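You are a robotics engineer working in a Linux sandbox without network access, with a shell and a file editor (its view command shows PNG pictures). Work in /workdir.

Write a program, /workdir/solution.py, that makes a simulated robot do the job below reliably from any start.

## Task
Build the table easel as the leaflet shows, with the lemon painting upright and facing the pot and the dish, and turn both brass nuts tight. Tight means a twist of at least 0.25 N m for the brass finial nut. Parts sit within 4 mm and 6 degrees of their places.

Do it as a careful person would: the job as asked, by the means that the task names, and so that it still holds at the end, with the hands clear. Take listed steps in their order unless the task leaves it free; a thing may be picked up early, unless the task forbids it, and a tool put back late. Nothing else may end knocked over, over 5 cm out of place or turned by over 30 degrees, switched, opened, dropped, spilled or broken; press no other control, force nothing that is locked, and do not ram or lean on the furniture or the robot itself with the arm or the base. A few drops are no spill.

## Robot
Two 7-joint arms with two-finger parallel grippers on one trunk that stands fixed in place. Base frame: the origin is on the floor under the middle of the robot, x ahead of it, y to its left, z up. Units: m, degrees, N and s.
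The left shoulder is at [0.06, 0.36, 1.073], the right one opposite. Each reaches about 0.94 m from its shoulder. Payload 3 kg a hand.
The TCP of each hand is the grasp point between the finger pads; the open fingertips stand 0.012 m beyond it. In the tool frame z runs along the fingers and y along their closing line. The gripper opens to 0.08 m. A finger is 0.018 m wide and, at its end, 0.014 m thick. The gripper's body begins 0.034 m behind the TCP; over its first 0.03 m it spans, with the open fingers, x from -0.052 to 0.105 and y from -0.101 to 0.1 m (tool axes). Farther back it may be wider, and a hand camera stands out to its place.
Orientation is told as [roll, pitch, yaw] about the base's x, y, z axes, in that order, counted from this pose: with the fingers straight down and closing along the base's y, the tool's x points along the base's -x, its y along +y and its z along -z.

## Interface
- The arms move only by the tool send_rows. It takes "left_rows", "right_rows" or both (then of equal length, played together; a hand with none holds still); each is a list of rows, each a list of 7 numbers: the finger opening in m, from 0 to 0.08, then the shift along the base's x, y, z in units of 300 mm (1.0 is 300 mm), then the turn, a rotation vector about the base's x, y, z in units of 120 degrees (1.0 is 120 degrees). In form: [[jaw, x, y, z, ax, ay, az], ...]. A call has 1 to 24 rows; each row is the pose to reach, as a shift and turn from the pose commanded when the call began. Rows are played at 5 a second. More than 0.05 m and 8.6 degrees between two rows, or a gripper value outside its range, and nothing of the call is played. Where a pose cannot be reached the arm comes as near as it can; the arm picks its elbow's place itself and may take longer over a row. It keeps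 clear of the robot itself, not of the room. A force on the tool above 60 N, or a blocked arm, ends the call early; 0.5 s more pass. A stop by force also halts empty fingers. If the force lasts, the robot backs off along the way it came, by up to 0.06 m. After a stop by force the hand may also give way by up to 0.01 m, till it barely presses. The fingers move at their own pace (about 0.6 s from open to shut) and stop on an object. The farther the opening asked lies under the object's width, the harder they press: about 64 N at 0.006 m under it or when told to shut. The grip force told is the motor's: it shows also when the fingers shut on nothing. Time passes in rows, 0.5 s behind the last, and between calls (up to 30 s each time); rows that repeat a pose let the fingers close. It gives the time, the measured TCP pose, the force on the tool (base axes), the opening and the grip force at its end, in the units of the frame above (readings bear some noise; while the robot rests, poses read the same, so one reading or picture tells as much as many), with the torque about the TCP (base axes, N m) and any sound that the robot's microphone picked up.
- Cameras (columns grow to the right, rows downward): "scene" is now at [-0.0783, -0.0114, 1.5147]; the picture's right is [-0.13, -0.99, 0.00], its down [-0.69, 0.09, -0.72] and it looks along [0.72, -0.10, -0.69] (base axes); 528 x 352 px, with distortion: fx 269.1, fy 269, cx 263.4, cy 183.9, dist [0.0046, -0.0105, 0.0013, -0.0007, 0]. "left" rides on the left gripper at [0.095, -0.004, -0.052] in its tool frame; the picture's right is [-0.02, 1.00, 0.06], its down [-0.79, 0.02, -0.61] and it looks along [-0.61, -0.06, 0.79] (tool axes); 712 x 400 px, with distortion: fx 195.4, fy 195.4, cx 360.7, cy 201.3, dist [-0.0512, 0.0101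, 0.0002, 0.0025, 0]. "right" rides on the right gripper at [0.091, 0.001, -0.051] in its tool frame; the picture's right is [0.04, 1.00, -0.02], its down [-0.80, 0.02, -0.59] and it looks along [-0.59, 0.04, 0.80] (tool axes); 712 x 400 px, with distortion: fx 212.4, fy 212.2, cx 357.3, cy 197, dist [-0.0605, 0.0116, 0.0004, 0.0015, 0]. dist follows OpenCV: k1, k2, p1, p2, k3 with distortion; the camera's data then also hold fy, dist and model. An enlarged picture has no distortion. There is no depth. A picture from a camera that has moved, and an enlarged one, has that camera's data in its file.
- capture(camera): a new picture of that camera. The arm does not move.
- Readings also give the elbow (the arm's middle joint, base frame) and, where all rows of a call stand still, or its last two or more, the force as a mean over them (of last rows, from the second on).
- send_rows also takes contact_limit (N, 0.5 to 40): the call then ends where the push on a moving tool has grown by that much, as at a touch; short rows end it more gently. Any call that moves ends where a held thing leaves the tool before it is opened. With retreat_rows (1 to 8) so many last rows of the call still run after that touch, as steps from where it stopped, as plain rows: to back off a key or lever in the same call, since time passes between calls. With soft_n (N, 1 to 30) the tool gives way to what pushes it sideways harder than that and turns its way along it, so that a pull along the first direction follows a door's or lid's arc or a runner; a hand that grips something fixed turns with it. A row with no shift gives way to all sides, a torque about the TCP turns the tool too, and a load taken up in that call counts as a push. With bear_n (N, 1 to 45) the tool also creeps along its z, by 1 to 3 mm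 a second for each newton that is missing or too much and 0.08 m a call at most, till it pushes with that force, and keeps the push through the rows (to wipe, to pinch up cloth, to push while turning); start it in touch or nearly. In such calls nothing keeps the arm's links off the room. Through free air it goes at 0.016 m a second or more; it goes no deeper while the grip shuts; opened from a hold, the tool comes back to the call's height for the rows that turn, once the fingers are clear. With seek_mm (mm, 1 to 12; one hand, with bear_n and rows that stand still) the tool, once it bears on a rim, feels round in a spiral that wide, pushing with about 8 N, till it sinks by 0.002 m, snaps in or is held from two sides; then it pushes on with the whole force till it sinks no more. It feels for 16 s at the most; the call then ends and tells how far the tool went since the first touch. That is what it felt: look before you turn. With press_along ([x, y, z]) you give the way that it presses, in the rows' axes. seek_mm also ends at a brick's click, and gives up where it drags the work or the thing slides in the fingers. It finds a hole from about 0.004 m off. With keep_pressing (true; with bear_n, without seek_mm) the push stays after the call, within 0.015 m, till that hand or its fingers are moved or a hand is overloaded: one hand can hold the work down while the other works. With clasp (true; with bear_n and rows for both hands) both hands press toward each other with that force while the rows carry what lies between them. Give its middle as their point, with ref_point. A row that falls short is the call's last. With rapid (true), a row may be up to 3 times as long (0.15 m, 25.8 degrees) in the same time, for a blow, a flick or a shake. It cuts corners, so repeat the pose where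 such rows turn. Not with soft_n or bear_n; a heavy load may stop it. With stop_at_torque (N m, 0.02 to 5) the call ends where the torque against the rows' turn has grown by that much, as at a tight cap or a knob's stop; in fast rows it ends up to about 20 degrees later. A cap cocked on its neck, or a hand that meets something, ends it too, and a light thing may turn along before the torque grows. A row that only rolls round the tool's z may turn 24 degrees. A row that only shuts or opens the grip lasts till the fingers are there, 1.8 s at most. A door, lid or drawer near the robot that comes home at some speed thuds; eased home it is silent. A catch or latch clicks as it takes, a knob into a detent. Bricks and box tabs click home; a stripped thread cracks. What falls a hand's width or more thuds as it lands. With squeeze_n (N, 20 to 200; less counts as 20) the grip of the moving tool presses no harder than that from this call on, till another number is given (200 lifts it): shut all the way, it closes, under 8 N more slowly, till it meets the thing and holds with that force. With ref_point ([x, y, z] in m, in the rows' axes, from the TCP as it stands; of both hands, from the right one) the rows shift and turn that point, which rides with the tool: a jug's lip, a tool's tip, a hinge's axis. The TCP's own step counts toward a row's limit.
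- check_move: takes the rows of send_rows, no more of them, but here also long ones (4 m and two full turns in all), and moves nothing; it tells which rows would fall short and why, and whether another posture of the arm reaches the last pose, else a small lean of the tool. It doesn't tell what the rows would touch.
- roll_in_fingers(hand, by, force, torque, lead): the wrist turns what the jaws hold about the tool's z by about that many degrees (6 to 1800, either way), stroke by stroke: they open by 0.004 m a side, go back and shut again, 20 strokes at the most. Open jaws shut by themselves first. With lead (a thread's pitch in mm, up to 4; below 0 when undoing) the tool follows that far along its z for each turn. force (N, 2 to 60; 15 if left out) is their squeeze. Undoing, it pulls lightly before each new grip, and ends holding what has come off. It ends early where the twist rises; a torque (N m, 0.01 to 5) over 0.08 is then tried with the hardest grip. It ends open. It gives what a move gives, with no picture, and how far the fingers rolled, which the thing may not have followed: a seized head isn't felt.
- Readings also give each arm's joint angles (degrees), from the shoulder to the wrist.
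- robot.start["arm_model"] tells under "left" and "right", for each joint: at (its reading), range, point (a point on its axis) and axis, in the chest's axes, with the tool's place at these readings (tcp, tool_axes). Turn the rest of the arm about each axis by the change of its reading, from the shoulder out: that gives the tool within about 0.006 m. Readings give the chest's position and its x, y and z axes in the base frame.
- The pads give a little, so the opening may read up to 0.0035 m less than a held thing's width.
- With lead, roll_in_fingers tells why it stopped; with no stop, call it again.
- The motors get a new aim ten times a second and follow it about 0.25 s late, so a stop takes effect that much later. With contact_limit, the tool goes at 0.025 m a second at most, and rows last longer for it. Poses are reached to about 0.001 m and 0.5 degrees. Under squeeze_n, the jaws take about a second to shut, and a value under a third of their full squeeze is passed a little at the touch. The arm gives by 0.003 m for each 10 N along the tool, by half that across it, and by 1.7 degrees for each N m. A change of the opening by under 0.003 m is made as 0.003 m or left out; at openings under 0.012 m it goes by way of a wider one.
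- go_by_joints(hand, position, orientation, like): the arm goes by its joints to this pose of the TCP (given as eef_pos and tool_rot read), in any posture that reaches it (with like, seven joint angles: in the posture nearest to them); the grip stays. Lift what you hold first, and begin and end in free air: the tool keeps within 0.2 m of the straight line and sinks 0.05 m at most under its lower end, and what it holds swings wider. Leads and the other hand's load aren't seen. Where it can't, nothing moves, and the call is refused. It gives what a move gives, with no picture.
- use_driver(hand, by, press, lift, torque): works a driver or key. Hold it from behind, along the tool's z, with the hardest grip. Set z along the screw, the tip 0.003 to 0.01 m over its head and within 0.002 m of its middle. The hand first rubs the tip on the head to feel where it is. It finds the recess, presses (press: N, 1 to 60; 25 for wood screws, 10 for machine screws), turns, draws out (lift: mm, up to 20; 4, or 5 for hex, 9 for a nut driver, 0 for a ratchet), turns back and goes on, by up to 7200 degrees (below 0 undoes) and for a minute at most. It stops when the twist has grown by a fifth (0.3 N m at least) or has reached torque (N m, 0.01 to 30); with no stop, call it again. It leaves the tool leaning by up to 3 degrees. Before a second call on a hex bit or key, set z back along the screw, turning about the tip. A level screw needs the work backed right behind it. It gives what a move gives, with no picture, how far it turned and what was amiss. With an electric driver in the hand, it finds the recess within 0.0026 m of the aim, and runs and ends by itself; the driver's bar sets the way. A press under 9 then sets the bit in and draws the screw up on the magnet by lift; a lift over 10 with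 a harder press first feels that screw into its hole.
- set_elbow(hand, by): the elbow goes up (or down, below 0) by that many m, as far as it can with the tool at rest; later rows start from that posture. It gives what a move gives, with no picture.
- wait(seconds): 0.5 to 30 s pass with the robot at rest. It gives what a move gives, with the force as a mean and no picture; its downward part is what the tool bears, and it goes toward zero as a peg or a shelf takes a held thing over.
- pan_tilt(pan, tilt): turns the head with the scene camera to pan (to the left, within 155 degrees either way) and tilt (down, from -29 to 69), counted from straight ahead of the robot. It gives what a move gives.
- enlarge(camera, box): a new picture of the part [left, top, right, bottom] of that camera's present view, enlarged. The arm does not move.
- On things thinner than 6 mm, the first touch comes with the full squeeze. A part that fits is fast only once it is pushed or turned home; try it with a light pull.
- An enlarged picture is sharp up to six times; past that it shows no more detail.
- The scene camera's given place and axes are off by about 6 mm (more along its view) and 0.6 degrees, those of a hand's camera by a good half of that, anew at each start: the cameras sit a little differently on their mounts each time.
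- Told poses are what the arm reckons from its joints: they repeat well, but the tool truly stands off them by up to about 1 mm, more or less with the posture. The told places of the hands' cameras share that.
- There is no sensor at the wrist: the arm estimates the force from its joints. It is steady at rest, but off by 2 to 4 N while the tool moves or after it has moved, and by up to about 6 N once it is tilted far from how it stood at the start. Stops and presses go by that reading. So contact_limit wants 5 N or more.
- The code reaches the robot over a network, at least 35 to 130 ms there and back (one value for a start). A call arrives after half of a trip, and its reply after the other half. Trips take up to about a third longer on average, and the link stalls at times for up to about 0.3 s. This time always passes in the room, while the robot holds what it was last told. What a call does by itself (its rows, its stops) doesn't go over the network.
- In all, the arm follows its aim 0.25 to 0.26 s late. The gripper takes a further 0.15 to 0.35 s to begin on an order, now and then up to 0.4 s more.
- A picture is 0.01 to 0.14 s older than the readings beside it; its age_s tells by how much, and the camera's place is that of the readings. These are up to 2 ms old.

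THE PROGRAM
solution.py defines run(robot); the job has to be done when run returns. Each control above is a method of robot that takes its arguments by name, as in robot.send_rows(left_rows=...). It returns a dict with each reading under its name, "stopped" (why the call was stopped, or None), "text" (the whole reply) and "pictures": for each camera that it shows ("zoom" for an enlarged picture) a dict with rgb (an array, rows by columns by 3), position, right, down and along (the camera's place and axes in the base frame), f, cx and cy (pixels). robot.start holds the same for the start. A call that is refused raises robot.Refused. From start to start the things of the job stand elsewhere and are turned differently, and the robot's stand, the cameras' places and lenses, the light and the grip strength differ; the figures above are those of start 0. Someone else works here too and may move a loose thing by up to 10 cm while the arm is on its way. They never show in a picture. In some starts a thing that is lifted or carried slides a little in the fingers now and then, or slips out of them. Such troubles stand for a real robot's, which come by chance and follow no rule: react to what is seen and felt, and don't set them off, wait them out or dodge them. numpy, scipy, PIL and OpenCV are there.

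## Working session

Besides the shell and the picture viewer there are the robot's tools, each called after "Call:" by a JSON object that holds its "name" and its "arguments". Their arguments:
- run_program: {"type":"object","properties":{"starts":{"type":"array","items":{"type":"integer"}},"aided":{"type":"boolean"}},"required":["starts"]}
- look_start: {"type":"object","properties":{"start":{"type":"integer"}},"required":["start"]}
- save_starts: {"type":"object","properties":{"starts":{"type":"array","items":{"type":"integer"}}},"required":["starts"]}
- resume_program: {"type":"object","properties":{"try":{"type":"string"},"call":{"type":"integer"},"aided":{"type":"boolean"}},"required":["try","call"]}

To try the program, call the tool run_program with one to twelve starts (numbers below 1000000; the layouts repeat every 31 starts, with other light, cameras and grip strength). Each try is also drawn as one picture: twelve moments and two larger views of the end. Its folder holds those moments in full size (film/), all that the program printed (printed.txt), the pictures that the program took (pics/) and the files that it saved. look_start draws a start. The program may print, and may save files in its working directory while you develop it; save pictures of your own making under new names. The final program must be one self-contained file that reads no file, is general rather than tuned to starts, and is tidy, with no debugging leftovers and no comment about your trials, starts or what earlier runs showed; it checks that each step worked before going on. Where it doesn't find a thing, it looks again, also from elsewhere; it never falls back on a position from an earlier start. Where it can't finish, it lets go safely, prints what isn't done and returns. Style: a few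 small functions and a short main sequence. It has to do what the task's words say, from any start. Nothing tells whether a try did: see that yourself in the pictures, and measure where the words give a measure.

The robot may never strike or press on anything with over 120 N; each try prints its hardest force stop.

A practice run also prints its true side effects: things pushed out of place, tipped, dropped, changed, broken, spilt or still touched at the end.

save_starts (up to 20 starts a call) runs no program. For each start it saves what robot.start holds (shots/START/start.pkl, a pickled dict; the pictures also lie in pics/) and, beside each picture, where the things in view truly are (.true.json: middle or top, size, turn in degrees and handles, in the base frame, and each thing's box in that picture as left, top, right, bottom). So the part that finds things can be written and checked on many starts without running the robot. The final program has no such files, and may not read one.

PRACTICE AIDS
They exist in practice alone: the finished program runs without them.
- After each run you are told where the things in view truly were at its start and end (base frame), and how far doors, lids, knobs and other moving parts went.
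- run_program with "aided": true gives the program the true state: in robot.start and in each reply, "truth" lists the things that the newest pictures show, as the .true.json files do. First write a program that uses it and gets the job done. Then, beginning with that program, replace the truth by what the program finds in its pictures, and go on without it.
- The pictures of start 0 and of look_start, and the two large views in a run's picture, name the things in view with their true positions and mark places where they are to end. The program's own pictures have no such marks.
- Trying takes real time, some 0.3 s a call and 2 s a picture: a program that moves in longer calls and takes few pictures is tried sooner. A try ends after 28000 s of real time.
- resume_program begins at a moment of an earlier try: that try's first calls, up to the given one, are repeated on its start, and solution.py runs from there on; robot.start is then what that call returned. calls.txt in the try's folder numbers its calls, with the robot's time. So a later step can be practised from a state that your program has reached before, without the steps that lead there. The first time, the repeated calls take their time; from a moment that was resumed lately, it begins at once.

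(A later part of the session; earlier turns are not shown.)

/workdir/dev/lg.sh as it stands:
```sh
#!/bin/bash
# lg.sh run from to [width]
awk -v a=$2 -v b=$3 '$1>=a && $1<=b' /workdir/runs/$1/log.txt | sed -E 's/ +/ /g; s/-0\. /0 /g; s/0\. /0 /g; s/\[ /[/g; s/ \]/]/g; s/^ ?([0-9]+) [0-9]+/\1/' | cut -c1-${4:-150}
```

```bash
cd /workdir; cat src/f_hand.py src/g_plan.py
```

```text
# ---------------------------------------------------------------- the robot

DOWN = np.diag([-1.0, 1.0, -1.0, 1.0])
UPPER_ARM, FOREARM = 0.3266, 0.3928
STRETCH = 0.706    # from the shoulder to the wrist, at most
TWIST = 158        # of the last joint, either way from the middle of its range
OVERBEND = 13      # of the wrist, past straight
FLANGE = 0.207     # from the TCP back to the wrist's height
TIP = 0.012        # of the fingers, beyond the TCP
EMPTY = 0.002      # the opening of fingers that hold nothing, at most
ARM_GAP = 0.02     # kept between the two arms


class Trouble(Exception):
    """A step did not work."""


def tool_pose(point, heading=0.0, lean=(0.0, 0.0, 0.0)):
    """Fingers down and turned to the heading, then leant by a level rotation vector."""
    return shift(*point) @ turn(lean) @ turn(Z * heading) @ DOWN


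class Camera:
    """A camera on the head or on a hand, and how it truly sits on its mount."""

    def __init__(self, robot, name, carrier=lambda: np.eye(4)):
        self.robot, self.name, self.carrier, self.mount = robot, name, carrier, np.eye(4)
        self.spread = np.diag(np.repeat([4 * MM, 0.5], 3))
        self.lens = robot.capture(camera=name)['pictures'][name]
        self.offset = inv(carrier()) @ View(self.lens, self).told

    def zoom(self, points, margin, blinds):
        """An enlarged picture round these points."""
        local = at(inv(self.carrier() @ self.offset @ self.mount), np.atleast_2d(points))
        depth = np.maximum(local[:, 2:], 0.03)
        flat = np.clip(np.vstack([(local[:, :2] + sign * margin) / depth for sign in (-1, 1)]), -1.6, 1.6)
        square = (flat ** 2).sum(1, keepdims=True)
        k1, k2 = self.lens['dist'][:2]
        pixels = flat * (1 + k1 * square + k2 * square ** 2) * self.lens['f'] + [self.lens['cx'], self.lens['cy']]
        size = np.array(self.lens['rgb'].shape[1::-1]) - 1
        low, high = np.clip(pixels.min(0), 0, size), np.clip(pixels.max(0), 0, size)
        half = size / 2 * np.clip(((high - low) / size).max(), 1 / 6, 1)
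        middle = np.clip((low + high) / 2, half, size - half)
        reply = self.robot.enlarge(camera=self.name, box=np.r_[middle - half, middle + half].tolist())
        return View(reply['pictures']['zoom'], self, blinds)


class Hand:
    """One arm with its gripper and camera, and the part that it holds."""

    def __init__(self, robot, name):
        self.robot, self.name = robot, name
        self.side = 1 if name == 'left' else -1
        self.shoulder = np.array([0.06, 0.36 * self.side, 1.073])
        self.home = tool_pose([0.54, 0.33 * self.side, 1.18])
        self.retreat = tool_pose([0.42, 0.36 * self.side - 0.03, 1.26])
        self.jaw, self.part, self.span, self.other = 0.08, None, 0, None
        self.shunned = []
        self.note(robot.start)
        self.camera = Camera(robot, name, lambda: self.pose)

    @property
    def grip(self):
        return inv(self.part.offset)

    @cached_property
    def at_home(self):
        return self.bodies(self.home, 0.08)

    def seat_camera(self):
        """Learn how the camera sits from where it sees the open pads; that leaves only a turn about them in doubt."""
        pads, camera = Body('pads', self.pose @ DOWN, MM), self.camera
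        view = camera.zoom([pads.point(0, y) for y in (-50, 50)], 0.025, ())
        for mm in (3, 5, 1):
            register(view, pads.doubt(mm, 0.1))
        if agreement(pads, [view]) > SURE:
            camera.mount = inv(view.told) @ view.pose
            camera.spread = np.diag(np.repeat([0.1 * MM, 0.5], 3))
            camera.spread[:3, 3:] = np.radians(0.5) * np.cross(np.eye(3), at(inv(view.pose), pads.point()))

    def wrist(self, poses, rise=-0.25):
        """For poses of the tool: the wrist's place, and the last joint's turn from the middle of its range.

        The wrist lies off the tool's axis toward a point this high over the shoulder; that sets the arm's posture.
        """
        across, along = poses[..., :3, 0], poses[..., :3, 2]
        flange = poses[..., :3, 3] - FLANGE * along
        back = unit(np.cross(np.cross(along, self.shoulder + rise * Z - flange), along))
        twist = np.degrees(np.arctan2((np.cross(across, back) * along).sum(-1), (across * back).sum(-1)))
        return flange + 0.088 * back, wrap(self.side * twist + 45)

    def elbow(self, wrist):
        reach = wrist - self.shoulder
        length = np.linalg.norm(reach, axis=-1, keepdims=True)
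        along = (UPPER_ARM ** 2 - FOREARM ** 2 + length ** 2) / (2 * length)
        rise = np.sqrt(np.maximum(UPPER_ARM ** 2 - along ** 2, 0))
        return self.shoulder + along * unit(reach) + rise * unit(Z - unit(reach) * unit(reach)[..., 2:])

    def strain(self, poses):
        """How awkward poses are for the arm; infinite where it can't reach them or its elbow nears the wall."""
        wrist, twist = self.wrist(poses)
        elbow = self.elbow(wrist)
        to_flange = unit(poses[..., :3, 3] - FLANGE * poses[..., :3, 2] - wrist)
        bend = np.degrees(np.arcsin((unit(wrist - elbow) * to_flange).sum(-1).clip(-1, 1)))
        spare = np.min([(STRETCH - np.linalg.norm(wrist - self.shoulder, axis=-1)) / 0.04,
                        (TWIST - abs(twist)) / 40, (bend + OVERBEND) / 25], axis=0)
        lean = np.degrees(np.arccos(np.clip(-poses[..., 2, 2], -1, 1)))
        tucked_in = elbow[..., 1] + 0.0008 * lean < 0.368 + 0.25 * np.maximum(elbow[..., 0] - 0.12, 0)
        crossing = np.maximum(-self.side * wrist[..., 1] - 0.03, 0)
        strain = (lean / 30) ** 2 + 2 * (1 - spare).clip(0) ** 2 + abs(twist - 30) / 400 + (crossing / 0.1) ** 2
        strain += sum(3 * np.exp(-((poses - pose) ** 2 * [3, 3, 3, 80]).sum((-1, -2))) for pose in self.shunned)
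        return np.where((spare > 0) & (lean < 67) & tucked_in, strain, np.inf)

    def bodies(self, pose=None, width=None):
        """Fingers, gripper and forearm, as they stand or as they would."""
        pose, width = self.pose if pose is None else pose, self.width if width is None else width
        wrist, _ = self.wrist(pose, 0.3)
        along = unit(self.elbow(wrist) - wrist)
        inward = self.side * unit(np.cross(wrist - at(pose), pose[:3, 2]))
        forearm = shift(*wrist)
        forearm[:3, 0] = unit(np.cross(inward, along))
        forearm[:3, 1:3] = np.c_[np.cross(along, forearm[:3, 0]), along]
        fingers = [Body('finger', pose @ turn(Z * angle) @ shift(0, width / 2), MM) for angle in (0, 180)]
        return [*fingers, Body('gripper', pose, MM), Body('forearm', forearm, MM)]

    def trouble(self, pose, why):
        """The trouble that the hand has had with a pose; later plans keep away from that pose if they can."""
        self.shunned.append(pose)
        return Trouble(f'{self.name} hand: {why}')

    def note(self, reply, aim=None):
        """Take in a reply; tell what kept the arm from its aim, if anything did."""
        position, (roll, pitch, yaw), self.joints, self.width, self.force, self.torque = (
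            reply[f'{self.name}_{key}'] for key in ('eef_pos', 'tool_rot', 'joint angles', 'width', 'ft_force', 'torque'))
        self.pose = shift(*position) @ turn(Z * yaw) @ turn(Y * pitch) @ turn(X * roll) @ DOWN
        aim = self.pose if aim is None else aim
        excuse = reply.get('text', '') if apart(self.pose, aim, 3, 2) > 1 else ''
        amiss = reply.get('stopped') or ('out of reach' if 'as far as the arm can' in excuse else None)
        self.aim = self.pose if amiss or 'leant on' in excuse else aim
        if 'leant on' in excuse:
            raise self.trouble(aim, 'the arm met something')
        if self.part and self.width < max(self.span - 5 * MM, EMPTY):
            self.span = self.width
            raise Trouble(f'the {self.part.kind} slipped in the fingers')
        return amiss

    def play(self, poses, **options):
        for first in range(0, len(poses), 24):
            batch = poses[first:first + 24]
            rows = [[self.jaw, *step_to(self.aim, pose) / np.repeat([0.3, 120], 3)] for pose in batch]
            reply = self.robot.send_rows(**{self.name + '_rows': np.array(rows).tolist()}, **options)
            amiss = self.note(reply, None if 'bear_n' in options else batch[-1])
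            if amiss:
                return amiss
        return None

    def follow(self, poses, **options):
        amiss = self.play(poses, **options)
        if amiss:
            raise self.trouble(poses[-1], amiss)

    def swing(self, pose):
        """Go a short way by the joints, into the posture with the elbow up and the arm not wound."""
        wrist, twist = self.wrist(pose)
        x, y, _ = wrist - self.shoulder
        like = np.array(self.joints, float)
        like[::2] = -self.side * np.degrees(np.arctan2(y, x)), 0, 0, twist - 45
        angles = Rotation.from_matrix((pose @ DOWN)[:3, :3]).as_euler('xyz', degrees=True)
        try:
            amiss = self.note(self.robot.go_by_joints(
                hand=self.name, position=at(pose).tolist(), orientation=angles.tolist(), like=like.tolist()), pose)
        except self.robot.Refused:
            amiss = self.play(between(self.aim, pose, 30, 6))
        if amiss:
            raise self.trouble(pose, amiss)

    def move(self, goal, mm=15, **options):
        self.follow(between(self.aim, goal, mm, 6), **options)

    def feel(self, goal, newtons=7):
        """Go gently toward the pose; tell if something was touched. A light touch counts when it is felt twice."""
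        for _ in range(4 if newtons < 15 else 1):
            before = self.pose
            if not self.play(between(self.aim, goal, 2, 2), contact_limit=newtons):
                return False
            if apart(before, self.pose, 2, 5) < 1:
                break
        return True

    def ease_up(self):
        """Stop pressing down."""
        for _ in range(5):
            if self.force[2] > 7:
                self.play([shift(0, 0, 0.45 * MM * self.force[2]) @ self.aim] * 3)
                self.aim = self.pose

    def open(self, jaw):
        if self.part:
            self.part.ride_on(None)
        self.jaw, self.part = float(np.clip(jaw, 0, 0.08)), None
        self.play([self.aim] * 3)

    def shut_on(self, part, width):
        self.open(0)
        if not max(width - 4 * MM, EMPTY) < self.width < width + 2 * MM:
            raise self.trouble(self.pose, f'the fingers missed the {part.kind}')
        self.part, self.span = part, self.width
        part.ride_on(self)
# ---------------------------------------------------------------- planning

BAR_GRIPS = (0, 180), [(x, 0, z) for x in (0, 15, -15, 30, -30, 45, -45) for z in (14.3, 17.3)]
BESIDE = [(9, 0), (-9, 0), (0, 9), (0, -9)]
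# For each kind: the tool's headings on it and the places of the TCP, best first.
GRIPS = {
    'base': ((90, 270), [(-4.5, -59, 9)]),
    'upright': (SQUARE, [(0, 0, 186), (0, 0, 165), *((x, y, 180) for x, y in BESIDE)]),
    'brace': (SQUARE, [(0, 13, 17.3), (0, 8, 18), (0, 18, 17), (0, 6, 24), (0, -12, 33), (0, 0, 14)]),
    'peg': (SQUARE, [(0, y, z) for y in (-15, 2) for z in (10, 11.8, 12.4, 13)]),
    'ledge': BAR_GRIPS, 'clamp': BAR_GRIPS, 'rail': BAR_GRIPS,
    'painting': ((0, 180), [(x, 0, z) for z in (73, 79, 85) for x in (0, 15, -15)]),
    'nut': (ROUND, [(0, 0, 14.3), (0, 0, 17.3), (6, 0, 17)]),
    'pot': (ROUND, [(0, 0, 34)]),
    'dish': (ROUND, [(0, 0, 20), (0, 0, 23)]),
}
TOPPLED_PLACES = {'upright': [(x, y, z) for z in (140, 100, 60, 20) for x, y in BESIDE],
                  'brace': [(x, 0, z) for x in (11, -11, 9, -9) for z in (11, 5)]}
BACK = shift(0, 0, -0.045)    # where the hand pauses before and after a grip, in its own frame
LIFT = shift(0, 0, 0.04)
UNWEIGHT = shift(0, 0, 0.0035)
HAIR, WIDE = 0.6 * MM, 18 * MM    # the gaps kept beside the fingers, and on the way across the table
Hold = namedtuple('Hold', 'cost hand grip pose')


def grips_of(part, suits=lambda grip: True):
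    """Poses of the tool in the part's frame, and how little each is liked."""
    (headings, places), leans = GRIPS[part.kind], range(-65, 66, 5)
    if part.toppled:
        places, leans = places + TOPPLED_PLACES.get(part.kind, []), range(-130, 131, 10)
    options = [(shift(*np.multiply(place, part.scale)) @ turn(Z * heading) @ turn(Y * lean) @ DOWN, 0.1 * rank)
               for rank, place in enumerate(places) for heading in headings for lean in leans]
    options = [(grip, dislike) for grip, dislike in options
               if suits(grip) and abs(at(inv(grip), part.shape.middle * part.scale)[1]) < 5 * MM
               and not Body('gripper', part.pose @ grip, MM).nears(part, HAIR)]
    return tuple(map(np.array, zip(*options)))


def width_of(part, grip):
    return (WEB if part.kind == 'base' else np.ptp(part.shape.corners @ grip[:3, 1])) * part.scale


class Site:
    """The poses that a part may have at one place, its way out of there, and what stands around."""

    def __init__(self, pose, obstacles, turns=(0,), way=LIFT):
        self.poses = np.array([pose @ turn(Z * angle) for angle in turns])
        self.obstacles = sorted(obstacles, key=lambda body: np.linalg.norm(body.middle() - at(pose)))
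        self.way, self.known = way, {}

    def allows(self, hand, tool, width, room):
        key = hand, round(width, 3), room, (tool.round(4) + 0).tobytes()
            poses = np.array([tool, tool @ BACK, self.way @ tool])
            self.known[key] = np.isfinite(hand.strain(poses)).all() and all(
                clear(arm[:2], self.obstacles, HAIR) and clear(arm[2:3], self.obstacles, room + HAIR)
                and clear(arm[3:], self.obstacles, 0.008 + 3 * room) and clear(arm, hand.other.at_home, ARM_GAP + 2 * room)
                for arm in (hand.bodies(pose, width + 2 * room) for pose in poses))


def best_hold(hands, part, grips, first, second):
    """The easiest hand and grip that suit both sites, with the part's pose at the second; or None."""
    grips, dislike = grips
    costs = np.array([[dislike + tight + hand.strain(first.poses[0] @ grips) + hand.strain(second.poses[:, None] @ grips)
                       for hand in hands] for tight in (0, 1.5)])
    order = np.argsort(costs, axis=None)[:np.isfinite(costs).sum()]
    for tight, index, variant, number in zip(*np.unravel_index(order, costs.shape)):
        hand, grip, pose = hands[index], grips[number], second.poses[variant]
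        sizes = width_of(part, grip), 2 * MM if tight else 6 * MM
        if first.allows(hand, first.poses[0] @ grip, *sizes) and second.allows(hand, pose @ grip, *sizes):
            return Hold(costs[tight, index, variant, number], hand, grip, pose)
    return None


def coordinates(hand, pose):
    """Place, heading and lean of the tool, with the heading counted the way that the wrist can turn."""
    lean = unit(np.cross(Z, -pose[:3, 2])) * tilt_of(pose @ DOWN)
    outward = at(pose) - hand.shoulder
    middle = np.degrees(np.arctan2(outward[1], outward[0])) - 45 * hand.side
    return np.r_[at(pose), middle + wrap(yaw_of(turn(-lean) @ pose @ DOWN) - middle), lean]


def stretch(start, end, mm):
    """Poses of the tool that lead from one set of coordinates to another."""
    change = end - start
    count = np.ceil(max(np.linalg.norm(change[:3]) / (mm * MM), (abs(change[3]) + np.linalg.norm(change[4:])) / 8))
    return [tool_pose(stop[:3], stop[3], stop[4:]) for stop in np.linspace(start, end, int(count) + 1)[1:]]


def route(hand, goal, obstacles):
    """Legs that take the hand and its load up, in, across, out and down to the goal, clear of everything; or None."""
    def loaded(pose):
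        load = [hand.part.copy(pose @ inv(hand.grip))] if hand.part else []
        return hand.bodies(pose, max(hand.width, hand.jaw)) + load

    def free(poses, least, growth=0.0):
        gaps = [min(least + growth * np.linalg.norm(ends[:, :2] - at(pose)[:2], axis=1).min(), WIDE) for pose in poses]
        return all(clear(bodies, obstacles, gap) and clear(bodies, other_arm, gap + ARM_GAP)
                   for bodies, gap in zip(map(loaded, poses), gaps))

    ends, other_arm = np.array([coordinates(hand, hand.aim), coordinates(hand, goal)]), hand.other.bodies()
    shapes = itertools.product(np.arange(0, 0.5, 0.04), (0, 0.1, 0.3, 0.6), (0.08, 0, 0.4), (0, 1))
    for rise, pull, plumb, inmost in sorted(shapes, key=np.array([3, 1, 0, 2]).dot):
        vias, overs = ends.copy(), ends.copy()
        vias[:, :2] += pull * (([0.36, 0] if inmost else [0.56, 0.28 * hand.side]) - ends[:, :2])
        vias[:, 2] = np.maximum(ends[:, 2], ends[:, 2].min() + rise)
        vias[:, 4:] *= 1 - pull
        overs[:, 2] = np.minimum(ends[:, 2] + plumb, vias[:, 2])
        stops = [ends[0], overs[0], *vias, overs[1], ends[1]]
        up, inward, across, outward, down = map(stretch, stops, stops[1:], (25, 30, 40, 30, 25))
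        if (np.isfinite(hand.strain(np.array([*across, *outward, *down, goal]))).all()
                and free([tool_pose(vias[0, :3], vias[0, 3], vias[0, 4:]), *across], WIDE)
                and free(inward + outward[:-1], 0.005, 0.12) and free(up + outward[-1:] + down, 0)):
            return up, inward, across, outward, [*down, goal]
    return None
```

```bash
cd /workdir; cat src/h_bench.py; dev/lg.sh 054_start236 520 606 190
```

```text
# ---------------------------------------------------------------- what is where

AREA = rect(0.62, 1.16, 0.74, 0.02)    # what the arms can reach of the table
HALVES = [rect(0.55, 0.62, 0.75, y) for y in (0.28, -0.26)]
KIT = ['rack', 'painting', 'ledge', 'clamp', 'rail', 'upright', 'upright', 'brace', 'brace',
       'dish', 'pot', 'nut', 'nut', 'peg', 'peg']
IN_RACK = {'upright': (27.5, 33, 5), 'brace': (27.5, -25, 30)}
IN_STAND = 4
HOLDER = {'upright': 'rack', 'brace': 'rack', 'painting': 'stand'}
TOPPLED = {'upright': [X * 90, Y * 90], 'brace': [Y * 90, Y * -90], 'nut': [X * 90], 'pot': [X * 90]}


class Bench:
    """The robot's hands and cameras, and all that is known of the table and the things on it."""

    def __init__(self, robot):
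        self.hands = left, right = [Hand(robot, name) for name in ('left', 'right')]
        left.other, right.other = right, left
        robot.pan_tilt(pan=0, tilt=43)
        self.head = Camera(robot, 'scene')
        self.things, self.missing, self.fitted = [], [], {}
        self.level, self.scale = 0.74, 0.965 * MM
        self.stance = None    # where the base is wanted for the work in hand, and the strain of other places

    def the(self, kind):
        return next(body for body in self.things if body.kind == kind)

    def besides(self, *bodies):
        return [body for body in self.things if body not in bodies]

    def easel(self):
        return [self.the('base'), *self.fitted.values()]

    def loose(self):
        return [body for body in self.besides(*self.easel()) if body.kind in KIT and not body.carrier]

    def add(self, body):
        self.things.append(body)
        self.missing.remove(body.kind)
        return body

    def lose(self, *bodies):
        self.things = self.besides(*bodies)
        self.fitted = {step: body for step, body in self.fitted.items() if body not in bodies}
        self.missing += [body.kind for body in bodies]

    def on_table(self, kind, toppled=(0, 0, 0)):
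        body = Body(kind, turn(toppled), self.scale)
        return body.copy(shift(*-body.middle()[:2], self.level - body.corners()[:, 2].min()) @ body.pose)

    def level_base(self):
        base = self.the('base')
        base.pose = upright_at([*base.point()[:2], self.on_table('base').point()[2]], yaw_of(base.pose))

    def way(self, hand, goal):
        return route(hand, goal, self.besides(hand.part))

    def travel(self, hand, goal):
        """Take a hand to a pose; the other one backs off from its home if it is in the way."""
        if apart(hand.aim, goal, 1, 1) < 1:
            return
        legs, other = self.way(hand, goal), hand.other
        if not legs and apart(other.aim, other.home, 5, 5) < 1:
            other.swing(other.retreat)
            legs = self.way(hand, goal)
        if not legs:
            raise hand.trouble(goal, 'there is no clear way')
        hand.follow(legs[0])
        for leg in legs[1:-1]:
            for pose in reversed(leg[::-4]):
                hand.swing(pose)
        hand.follow(legs[-1])

    def go_home(self):
        for hand in sorted(self.hands, key=lambda hand: not self.way(hand, hand.home)):
            self.travel(hand, hand.home)
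            if not hand.part and hand.jaw < 0.08:
                hand.open(0.08)

    def look(self, camera, points, margin=0.015):
        blinds = [body for hand in self.hands for body in hand.bodies()[:2 if hand.camera is camera else 4]]
        return camera.zoom(points, margin, blinds)

    def look_round(self):
        """Views of the whole table, more of them each time."""
        def halves(camera):
            return [self.look(camera, np.c_[half, [self.level] * 4], 0) for half in HALVES]

        self.go_home()
        views = halves(self.head)
        yield views
        views = views + [view for hand in self.hands for view in halves(hand.camera)]
        yield views
        for hand in self.hands:
            self.travel(hand, tool_pose([0.7, 0.25 * hand.side, 1.18], -90 * hand.side, X * 10 * hand.side))
            views = views + halves(hand.camera)
            self.travel(hand, hand.home)
        yield views


def guesses(bench, kind, views):
    """Where a thing may be, batch by batch: in the rack, then on the table, base or rack, standing or toppled."""
    if kind in IN_RACK and 'rack' not in bench.missing:
        seats = [bench.the('rack').frame(*np.multiply(IN_RACK[kind], [x, y, 1])) for x in (-1, 1) for y in (-1, 1)]
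        yield [Body(kind, seat @ turn(Z * angle), bench.scale) for seat in seats for angle in (0, 180)]
    shelves = [body.corners() for body in bench.things if body.kind in ('base', 'rack')]
    for toppled in (0 * Z, *TOPPLED.get(kind, ())):
        model = bench.on_table(kind, toppled)
        yield candidates(model.copy(model.frame(0, 0, IN_STAND * (kind == 'painting'))), views, AREA, 300)
        for shelf in shelves:
            yield candidates(model.copy(shift(0, 0, shelf[:, 2].max() - bench.level) @ model.pose), views, shelf[:, :2], 20)


def has_room(bench, body):
    """Whether a thing could be there without running into another one."""
    solid = [other for other in bench.things if other.kind not in ('leaflet', HOLDER.get(body.kind))]
    return clear([body], solid, -2 * MM) and all(np.linalg.norm(body.middle() - other.middle()) > 0.015 for other in solid)


def best_guess(bench, kind, views):
    """The first guess that the views bear out surely, or else the best one; and how well they do."""
    best = None, 0
    for batch in guesses(bench, kind, views):
        possible = filter(partial(has_room, bench), batch)
        for _ in range(3):
            best = max(best, best_of(list(itertools.islice(possible, 8)), views, bench.things), key=lambda each: each[1])
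            if best[1] > SURE:
                return best
    return best


def find(bench, kind, views):
    """Add a missing thing where the views show it."""
    body, share = best_guess(bench, kind, views)
    if share > SEEN:
        if kind == 'upright':
            orient_upright(body, views, bench.things)
        if kind == 'painting':
            bench.things = [thing for thing in bench.things if thing.kind != 'stand']
            orient_painting(body, views, bench.things)
            bench.things.append(Body('stand', body.frame(0, 0, -IN_STAND), bench.scale))
        bench.add(body)


def find_base(bench, views):
    """Find the base in each view, and from that the kit's scale, the table's height and how the cameras sit."""
    model, from_head = bench.on_table('base'), [view for view in views if view.camera is bench.head]
    base, _ = best_of(candidates(model, from_head, AREA, 8, 3), from_head, (), [12, 12, 40], 2)
    for view in views:
        register(view, base.doubt(16, [0.3, 0.3, 1]))
    refine([base.doubt(30, [0, 0, 2])], [view for view in views if agreement(base, [view]) > 0.7], (), True)
    for view in views:
        view.pose = view.told @ view.camera.mount
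    if agreement(base, views) < 0.7:
        raise Trouble('the base is not to be seen')
    bench.things, bench.scale, bench.level = [base], base.scale, base.corners()[:, 2].min()


def find_room(bench, views):
    """Find the table by its near right corner, and the leaflet by its foot."""
    model = Body('table', shift(0, 0, bench.level), MM)
    ahead = [body for body in candidates(model, views, rect(0.3, 0.5, 0.5, -0.42), 40, 3) if body.pose[0, 0] > 0.9]
    table, _ = best_of(ahead[:4], views, (), [3, 3, 0], 1)
    leaflet = candidates(Body('leaflet', model.pose, MM), views, rect(0.2, 0.5, *table.point(460, 600)[:2]), 1, 2)[0]
    leaflet.pose = leaflet.pose @ turn(Z * (0 if leaflet.pose[0, 1] > 0 else 180))
    bench.things += [table, leaflet]


def free_spots(bench, near, radius, avoid):
    """Bare places on the table for a thing of this radius, the roomy and near ones first."""
    spots = np.array([(x, y, bench.level) for x in np.arange(0.48, 0.82, 0.02) for y in np.arange(-0.5, 0.5, 0.02)])
    spots = spots[bench.the('table').local(spots)[:, :2].min(1) * MM > radius + 0.015]
    hulls = [cv2.convexHull(body.corners()[:, :2].astype(np.float32)) for body in avoid if body.kind != 'table']
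    room = np.array([min(-cv2.pointPolygonTest(hull, spot[:2], True) for hull in hulls) for spot in spots]) - radius
    merit = np.minimum(room, 0.05) - 0.1 * np.linalg.norm(spots - near, axis=1) - 0.1 * spots[:, 0]
    chosen = []
    for index in np.argsort(-merit):
        if room[index] > 0.008 and all(np.linalg.norm(spots[index] - spot) > 0.07 for spot in chosen):
            chosen.append(spots[index])
    return chosen


def touch_table(bench):
    """The table's height, as the shut fingertips feel it."""
    spot = free_spots(bench, np.array([0.55, 0, bench.level]), 0.02, bench.things)[0]
    hand = bench.hands[int(spot[1] < 0)]
    site = Site(shift(*spot), bench.things)
    poses = [tool_pose(spot + 0.03 * Z, heading * hand.side) for heading in range(0, -180, -30)]
    above = max(poses, key=lambda pose: site.allows(hand, pose, 0, 0.02))
    hand.jaw = 0
    bench.travel(hand, above)
    if not hand.feel(shift(0, 0, -0.045) @ above):
        raise Trouble('the table is not to be felt')
    level = at(hand.pose, TIP * Z)[2]
    hand.move(above @ BACK)
    return level


def survey(bench):
    """Find everything, and settle the heights and the cameras' mounts."""
    bench.go_home()
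    for hand in bench.hands:
        hand.seat_camera()
    *_, views = bench.look_round()
    find_base(bench, views)
    find_room(bench, views)
    bench.missing = list(KIT)
    for kind in KIT:
        find(bench, kind, views)
    rise = touch_table(bench) - bench.level
    bench.level += rise
    for each in (*views, *bench.things):
        each.pose = shift(0, 0, rise) @ each.pose
    parts = [bench.the('base').doubt([3, 3, 0], [0, 0, 2]), *(standing(body, 3) for body in bench.loose())]
    refine(parts, views, bench.things, True, (5, 3, 2))
    bench.scale = parts[0].scale


def still_there(bench, body, views):
    """Whether a thing shows where it was, or surely right beside that."""
    if agreement(body, views, bench.things) > SEEN:
        return True
    near, share = best_of([body.copy()], views, bench.besides(body), [2.5, 2.5, 0])
    if share > SURE:
        body.pose = near.pose
    return share > SURE


def review(bench):
    """Look over the table, and search from more sides for what is missing or no longer where it was."""
    base = bench.the('base')
    for views in bench.look_round():
        search(base.doubt([3, 3, 0], [0, 0, 1]), views, bench.things)
        refine([base], views, bench.things)
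        gone = [body for body in (base, *bench.loose()) if not still_there(bench, body, views)]
        if not gone and not bench.missing:
            return
    if base in gone:
        base.pose = best_of([base.copy(), *candidates(base, views, AREA, 8, 2)], views, (), [4, 4, 0])[0].pose
        gone.remove(base)
    bench.lose(*gone)
    for kind in sorted(bench.missing, key=KIT.index):
        find(bench, kind, views)
522 == 8 fit peg -1 real 942 cpu 69
529 meas | peg [-1.3 -1.1 0 0 0 0.4] a92T[-1.6 -1. -0.2]t0
531 feel right False short [0 0.1 -0.5] F [2.0, 1.1, 0.7]
532 feel right True short [0.5 0.2 -6.8] F [2.4, 0.6, 1.0]
533 grip right peg 18.2/18.9 [-0.2 -15.4 11.2] [50.5 27.2 -22.4 0] 48.7
551 meas | peg [0.8 0.5 -0.1 -0.1 -0.1 0.2] a87,84T[-0.1 1.1 0.8]t0
554 meas | bas [-1.6 0 -0.3 0 0 -0.1] a94,98T[-0.6 -0.1 0.1]t0 | peg [-0.1 -0.1 -0.2 0 -0.1 0.1] a83,100T[-0.3 0.8 -0.2]t0
554 meas | upr [0.1 0 0 0 0 -0.2] a78,96T[-0.1 -0.2 0]t0
561 feel left False short [0.6 0.1 -0.2] F [-0.3, -0.4, 0.5]
562 grip left upright 15.2/15.3 [0.2 -0.5 186.2] [-194.6 2.6 9.7 0] 49.0
565 meas | bas [1.1 -0.5 -0.3 0 0 -0.2] a77,94T[0.5 -0.6 0.1]t0 | peg [-0.2 0.1 0.6 0 0.1 0] a0,94T[-0.5 0.8 0.5]t0
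565 meas | upr [0 0.1 -0.1 0.4 0.6 0.1] a83,97T[0.2 -0.5 -0.2]t1
567 line [0.1 -0.4 0]
568 > send_rows the right tool went since the first touch: [0.0053, -0.0007, -0.0002]
569 feel right True short [10.3 -3.1 -2.2] F [0.3, 0.2, -1.6]
569 advance peg from [-1.6 5.8 -0.2 -0.5 -0.9 -0.2] to 19 got 7.9
572 meas | peg [-2.3 0 -0.7 -0.3 3.1 -2.4] a96T[-0.7 0.4 0.6]t4
578 feel right True short [36.9 -19. 0.6] F [-1.9, -0.9, 0.6]
586 meas | bas [0.9 1.2 -0.6 0 0 0.1] a79,60T[1.3 0.6 -0.2]t0 | peg [-7.4 3.7 -4.4 0.1 7.7 -1.] a41,74T[11.1 -3.2 -4.1]t4
586 meas | upr [-0.2 0 0.1 0 0 0.1] a79,22T[1.7 0.5 -0.2]t0
586 SITS peg [-0.1 -7.5 -3.7 -7.5 -1.8 -1.1]
606 !! TROUBLE the peg is not where it should be ['sits', 'shows_up', 'sight', 'measure']
606 meas | bas [-1.1 -0.1 0.5 0 0 0] a77,85T[0.5 -0.2 0.9]t0 | peg [-3. -3.2 -2.7 0 -0.3 -0.5] a17,34T[15.6 -9. -2.3]t4
606 !! TROUBLE the peg does not sit in its place ['<module>', 'run', 'attempt', 'fit']
606 free_hands
```

```bash
cd /workdir; dev/lg.sh 054_start236 607 775 190; echo; dev/lg.sh 054_start220 500 830 190 | grep -v "meas | upr\|meas | bas"; ls runs/054_start236 | tr '\n' ' '
```

```text
610 meas | bas [-0.7 0.1 0.4 0 0 0] a90,96T[0.5 -0.1 0.8]t0 | peg [-8.7 3.9 0.7 -0.8 2.2 -4.1] a91,96T[1.1 0.1 1.]t4
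610 meas | upr [0 -0.1 0.1 0 0 0] a90,98T[1. -0.3 0.7]t0
610 SITS peg [-1.8 -17.6 0.3 -1.9 -1.3 -4.]
624 feel left False short [-0.2 0.3 -0.2] F [0.7, -0.3, -0.3]
625 grip left upright 15.2/15.3 [0.2 9.3 180.3] [-194.6 4.1 14.8 0] 48.8
627 meas | peg [-1.2 -0.3 0.5 -1.3 1.7 -0.3] a93T[-2.1 0.8 0.5]t4
633 feel right True short [43.1 -23.3 1.2] F [-3.2, -0.1, 0.5]
641 meas | bas [0.7 0.3 -0.6 0 0 -0.1] a84,51T[1.3 0.3 -0.1]t0 | peg [-9.3 4.1 -0.6 -1.7 2.1 1.4] a0,50T[7.4 -0.8 -0.2]t4
641 meas | upr [-0.3 -0.6 0.2 0 0 0.1] a74,96T[0.6 -0.6 -0.1]t0
641 SITS peg [-1.7 -10.7 -0.1 -1.6 -2.1 1.4]
661 meas | bas [-1.2 -0.3 0.4 0 0 -0.2] a91,82T[0.6 0 0.8]t0 | peg [-14.1 1.6 -4.7 -2. 1. -1.7] a96,23T[3.3 -3.6 -4.2]t4
661 meas | upr [0 -0.1 0.1 0 0 -0.1] a89,94T[0.1 -0.3 0.8]t0
661 SITS peg [2.1 -13.3 -5. -0.5 -2.2 -1.4]
661 !! TROUBLE the peg does not sit in its place ['<module>', 'run', 'attempt', 'fit']
661 free_hands
665 meas | bas [-0.9 0.2 0.4 0 0 0] a91,94T[0.5 0.1 0.8]t0 | peg [-8.4 3.2 1.3 -0.6 2.7 -3.] a96,95T[0.5 0.5 1.5]t4
665 meas | upr [0 -0.1 0.1 0 0 0] a89,97T[0.1 -0.2 0.8]t0
665 SITS peg [-1.2 -17. 0.8 -2.5 -1.3 -3.]
679 feel left False short [0 0 0.2] F [0.9, -0.2, -0.2]
680 grip left upright 15.2/15.3 [0 8.9 179.8] [-194.6 3.8 14.7 0] 49.1
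682 meas | peg [-0.6 0.2 -1. 0.3 5.8 2.8] a100T[-2. 0.8 -0.7]t5
688 feel right True short [42.7 -23.2 1.4] F [-2.8, 0.0, 1.0]
696 meas | bas [0.9 0.1 -0.5 0 0 -0.1] a82,56T[0.4 0.1 -0.1]t0 | peg [-4.3 1.9 -1.3 -2.5 1.3 0.9] a42,51T[11.4 -2.9 -0.9]t5
696 meas | upr [-0.1 -0.2 0.2 0 0 0.2] a83,100T[1. -0.4 0]t0
696 SITS peg [-0.7 -5.6 -0.9 -0.6 -2.8 0.8]
716 !! TROUBLE the peg is not where it should be ['sits', 'shows_up', 'sight', 'measure']
716 meas | bas [-0.9 -0.2 0.6 0 0 -0.1] a82,84T[0 -0.1 1.]t0 | peg [3.5 -0.9 0.5 -0.3 1.2 -1.9] a22,31T[20.4 -6. 1.]t5
716 !! TROUBLE the peg does not sit in its place ['<module>', 'run', 'attempt', 'fit']
716 free_hands
720 meas | bas [0.2 0.2 -0.1 0 0 -0.1] a92,95T[0.7 0.1 0.3]t0 | peg [-7.3 2.9 0.8 -1. 2.7 -2.4] a95,96T[0.9 0.2 1.1]t5
720 meas | upr [-0.2 -0.1 0 0 0 0] a90,97T[1.3 -0.4 0.2]t0
720 SITS peg [-0.9 -16.8 0.9 -2.4 -1.7 -2.2]
734 feel left False short [-0.2 -0.2 -0.1] F [-1.1, -0.2, -0.5]
735 grip left upright 15.2/15.3 [-0.3 9.2 179.9] [-195. 3.9 14.6 0] 48.7
737 meas | peg [-1.6 -0.4 -0.4 0.1 6. 0.5] a100T[-1.7 0.8 -0.5]t6
743 feel right True short [43.8 -22.8 2.3] F [-1.4, 0.0, -0.6]
751 meas | bas [-0.2 0 -0.3 0 0 0] a85,89T[0.5 0 0.1]t0 | peg [-13.8 4.4 0 -2.6 1.8 -0.5] a0,80T[3.2 -0.5 0.3]t4
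751 meas | upr [-0.1 0.1 0.1 0 0 0.2] a77,100T[1.2 -0.1 0]t0
751 SITS peg [-0.7 -14.3 0.3 -1.1 -3. -0.7]
771 !! TROUBLE the peg is not where it should be ['sits', 'shows_up', 'sight', 'measure']
771 meas | bas [-0.5 -0.1 0.2 0 0 -0.1] a82,81T[0.4 -0.2 0.7]t0 | peg [2.5 -2.4 2.8 0.2 0 -0.1] a30,26T[19.6 -7.2 3.2]t4
771 !! TROUBLE the peg does not sit in its place ['<module>', 'run', 'attempt', 'fit']
771 == 9 free_hands real 1416 cpu 94
773 free_hands
773 END elb 0.3643 real 1418 cpu 94

504 meas | peg [-2.7 -1.5 0 0 0 1.] a92T[-1.1 -1. 0.6]t0
506 feel right False short [-0.2 0.4 0.3] F [-0.4, -3.0, 4.1]
507 feel right True short [0.3 0.2 -7.] F [-0.2, -2.5, 4.1]
508 grip right peg 17.3/18.3 [0.3 -15.2 12.] [31.1 18.2 -29.8 0] 68.5
523 meas | peg [1.9 -0.7 -0.5 0.1 0.6 0.2] a82,91T[0.1 -0.4 0.5]t0
533 feel left False short [0 0.6 -0.1] F [-0.1, -0.1, -0.2]
534 grip left upright 14.9/14.8 [0.6 9.1 180] [-193. 2.5 9.8 0] 68.2
539 line [-0.2 0 -0.2]
540 > send_rows the right tool went since the first touch: [0.0035, -0.0022, 0.0043]
553 line [6.1 -4. -0.9] [2.8 -1.2 -0.4] [1.8 -1.7 -0.4] [1.3 -1.2 0.1] [1.3 -1. 0.1]
554 > send_rows the right tool went since the first touch: [0.0051, -0.0012, 0.0016]
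555 feel right False short [6.1 -2. 0] F [-23.4, -2.8, 7.0]
556 advance peg from [-0.3 7.2 2.5 -0.7 -1.8 1.4] to 19 got 12.0
559 meas | peg [-3.6 0.4 -0.5 1.1 3.5 -0.5] a74T[-1.9 0.2 1.2]t5
565 feel right True short [22.5 -14.1 1.] F [-2.5, -2.0, 3.7]
573 SITS peg [-0.6 -4.9 0 -0.8 -1.2 -0.2]
593 SITS peg [-0.8 -10.3 0.3 -2.4 -1.5 -1.7]
593 !! TROUBLE the peg does not sit in its place ['<module>', 'run', 'attempt', 'fit']
593 free_hands
597 SITS peg [-0.8 -10.1 0.5 -1.5 -0.8 -2.]
611 feel left False short [0.4 0.7 0.2] F [-1.1, -0.6, 1.1]
612 grip left upright 14.9/14.8 [0.8 -0.2 185.9] [-192.7 1. 5. 0] 67.6
614 meas | peg [-1.2 -0.9 0.7 -1. 2.1 -0.1] a90T[-1.3 0.4 0.7]t4
620 feel right True short [27. -14. 2.1] F [-5.1, -2.1, 4.1]
628 SITS peg [-0.4 -3.8 0.2 -0.9 -1.7 -0.4]
648 SITS peg [-0.5 -9.2 0.2 -2.3 -1.4 -1.3]
648 !! TROUBLE the peg does not sit in its place ['<module>', 'run', 'attempt', 'fit']
648 free_hands
652 SITS peg [-0.7 -9.1 0.2 -1.5 -1.5 -1.5]
666 feel left False short [-0.4 0.4 -0.3] F [0.4, -0.1, 0.8]
667 grip left upright 14.9/14.8 [0.3 0.5 186.4] [-192.5 1.1 5.1 0] 68.0
669 meas | peg [-0.6 -1. 0.6 -0.6 1.2 -0.8] a94T[-1.4 -0.1 1.4]t4
675 feel right True short [25.9 -15. 2.9] F [-4.2, -1.5, 3.9]
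683 SITS peg [-0.8 -2.1 -0.4 -1.4 -3.5 0.2]
683 == 9 fit peg 1 real 1390 cpu 86
701 put_aside peg
706 meas | peg [-0.7 -0.4 0 0 0 0.3] a88T[-0.3 -0.3 0.6]t0
708 feel right False short [-0.2 0.2 -0.1] F [1.5, -0.5, 0.8]
709 feel right True short [0.1 0.4 -6.7] F [1.2, -0.3, 1.1]
710 grip right peg 17.3/18.3 [0.1 -15.5 8.6] [58.3 -0.2 0 0] 67.8
717 meas | peg [-0.3 -0.2 0.4 -0.6 -0.9 0.1] a71,5T[-0.5 -0.1 1.2]t0
720 feel right True short [-0.9 0.1 -15.6] F [1.5, -0.5, 2.8]
733 meas | peg [-2. 1.4 0 0 0 0.3] a93T[-1. 1.3 0.6]t0
735 feel left False short [0.3 -0.7 0.3] F [-0.8, -0.1, -0.7]
736 feel left True short [0.6 -0.4 -6.6] F [-0.1, -1.2, -0.1]
737 grip left peg 17.3/18.3 [-0.2 -15.6 11.6] [-29.7 -19.8 -34.7 0] 68.0
752 meas | peg [1.2 -0.2 -0.2 0 -0.3 0] a91,76T[0.4 0.6 0.1]t0
761 feel right False short [-0.2 -0.5 0] F [1.7, 0.6, 0.4]
762 grip right upright 14.9/14.8 [-0.5 0.1 186.1] [168.2 1.2 4.9 0] 68.6
767 line [-0.1 -0.2 0]
768 > send_rows the left tool went since the first touch: [0.0023, -0.0019, -0.0009]
769 feel left True short [9.4 -1.2 0.4] F [-0.3, 2.9, -0.8]
769 advance peg from [0.8 4.5 -0.9 -0.1 -1.7 2.4] to 19 got 8.9
772 meas | peg [0.4 -0.1 0 -1.3 -3.2 -0.1] a85T[-0.1 -0.2 0.1]t4
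778 feel left True short [31. 3.7 6.] F [-4.6, 0.3, -0.9]
786 SITS peg [2.3 -1.6 2.7 0.4 0.1 -0.5]
807 !! TROUBLE the peg is not where it should be ['sits', 'shows_up', 'sight', 'measure']
807 !! TROUBLE the peg does not sit in its place ['<module>', 'run', 'attempt', 'fit']
807 free_hands
811 SITS peg [1.8 -16.5 -1. 1.1 -1.1 3.4]
824 feel right False short [-0.4 -0.4 -0.3] F [2.7, -0.6, 1.3]
825 grip right upright 14.9/14.8 [-0.6 0 185.4] [167.1 0.9 4.9 0] 67.8
827 meas | peg [1.1 0.5 0.9 -1.6 0.1 0.9] a95T[0.7 -0.5 0]t3
arm.pkl calls.txt film film.png log.txt m0065.jpg m0065.pkl m0073.jpg m0073.pkl m0087.jpg m0087.pkl m0098.jpg m0098.pkl m0113.jpg m0113.pkl m0137.jpg m0137.pkl m0159.jpg m0159.pkl m0169.jpg m0169.pkl m0184.jpg m0184.pkl m0210.jpg m0210.pkl m0230.jpg m0230.pkl m0235.jpg m0235.pkl m0245.jpg m0245.pkl m0266.jpg m0266.pkl m0287.jpg m0287.pkl m0292.jpg m0292.pkl m0304.jpg m0304.pkl m0329.jpg m0329.pkl m0342.jpg m0342.pkl m0351.jpg m0351.pkl m0370.jpg m0370.pkl m0373.jpg m0373.pkl m0385.jpg m0385.pkl m0405.jpg m0405.pkl m0429.jpg m0429.pkl m0440.jpg m0440.pkl m0451.jpg m0451.pkl m0468.jpg m0468.pkl m0471.jpg m0471.pkl m0485.jpg m0485.pkl m0505.jpg m0505.pkl m0529.jpg m0529.pkl m0551.jpg m0551.pkl m0554.jpg m0554.pkl m0554b.jpg m0554b.pkl m0565.jpg m0565.pkl m0565b.jpg m0565b.pkl m0572.jpg m0572.pkl m0586.jpg m0586.pkl m0586b.jpg m0586b.pkl m0606.jpg m0606.pkl m0610.jpg m0610.pkl m0610b.jpg m0610b.pkl m0627.jpg m0627.pkl m0641.jpg m0641.pkl m0641b.jpg m0641b.pkl m0661.jpg m0661.pkl m0661b.jpg m0661b.pkl m0665.jpg m0665.pkl m0665b.jpg m0665b.pkl m0682.jpg m0682.pkl m0696.jpg m0696.pkl m0696b.jpg m0696b.pkl m0716.jpg m0716.pkl m0720.jpg m0720.pkl m0720b.jpg m0720b.pkl m0737.jpg m0737.pkl m0751.jpg m0751.pkl m0751b.jpg m0751b.pkl m0771.jpg m0771.pkl pics printed.txt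 solution.py state01.pkl state02.pkl state03.pkl state04.pkl state05.pkl state06.pkl state07.pkl state08.pkl state09.pkl 
```

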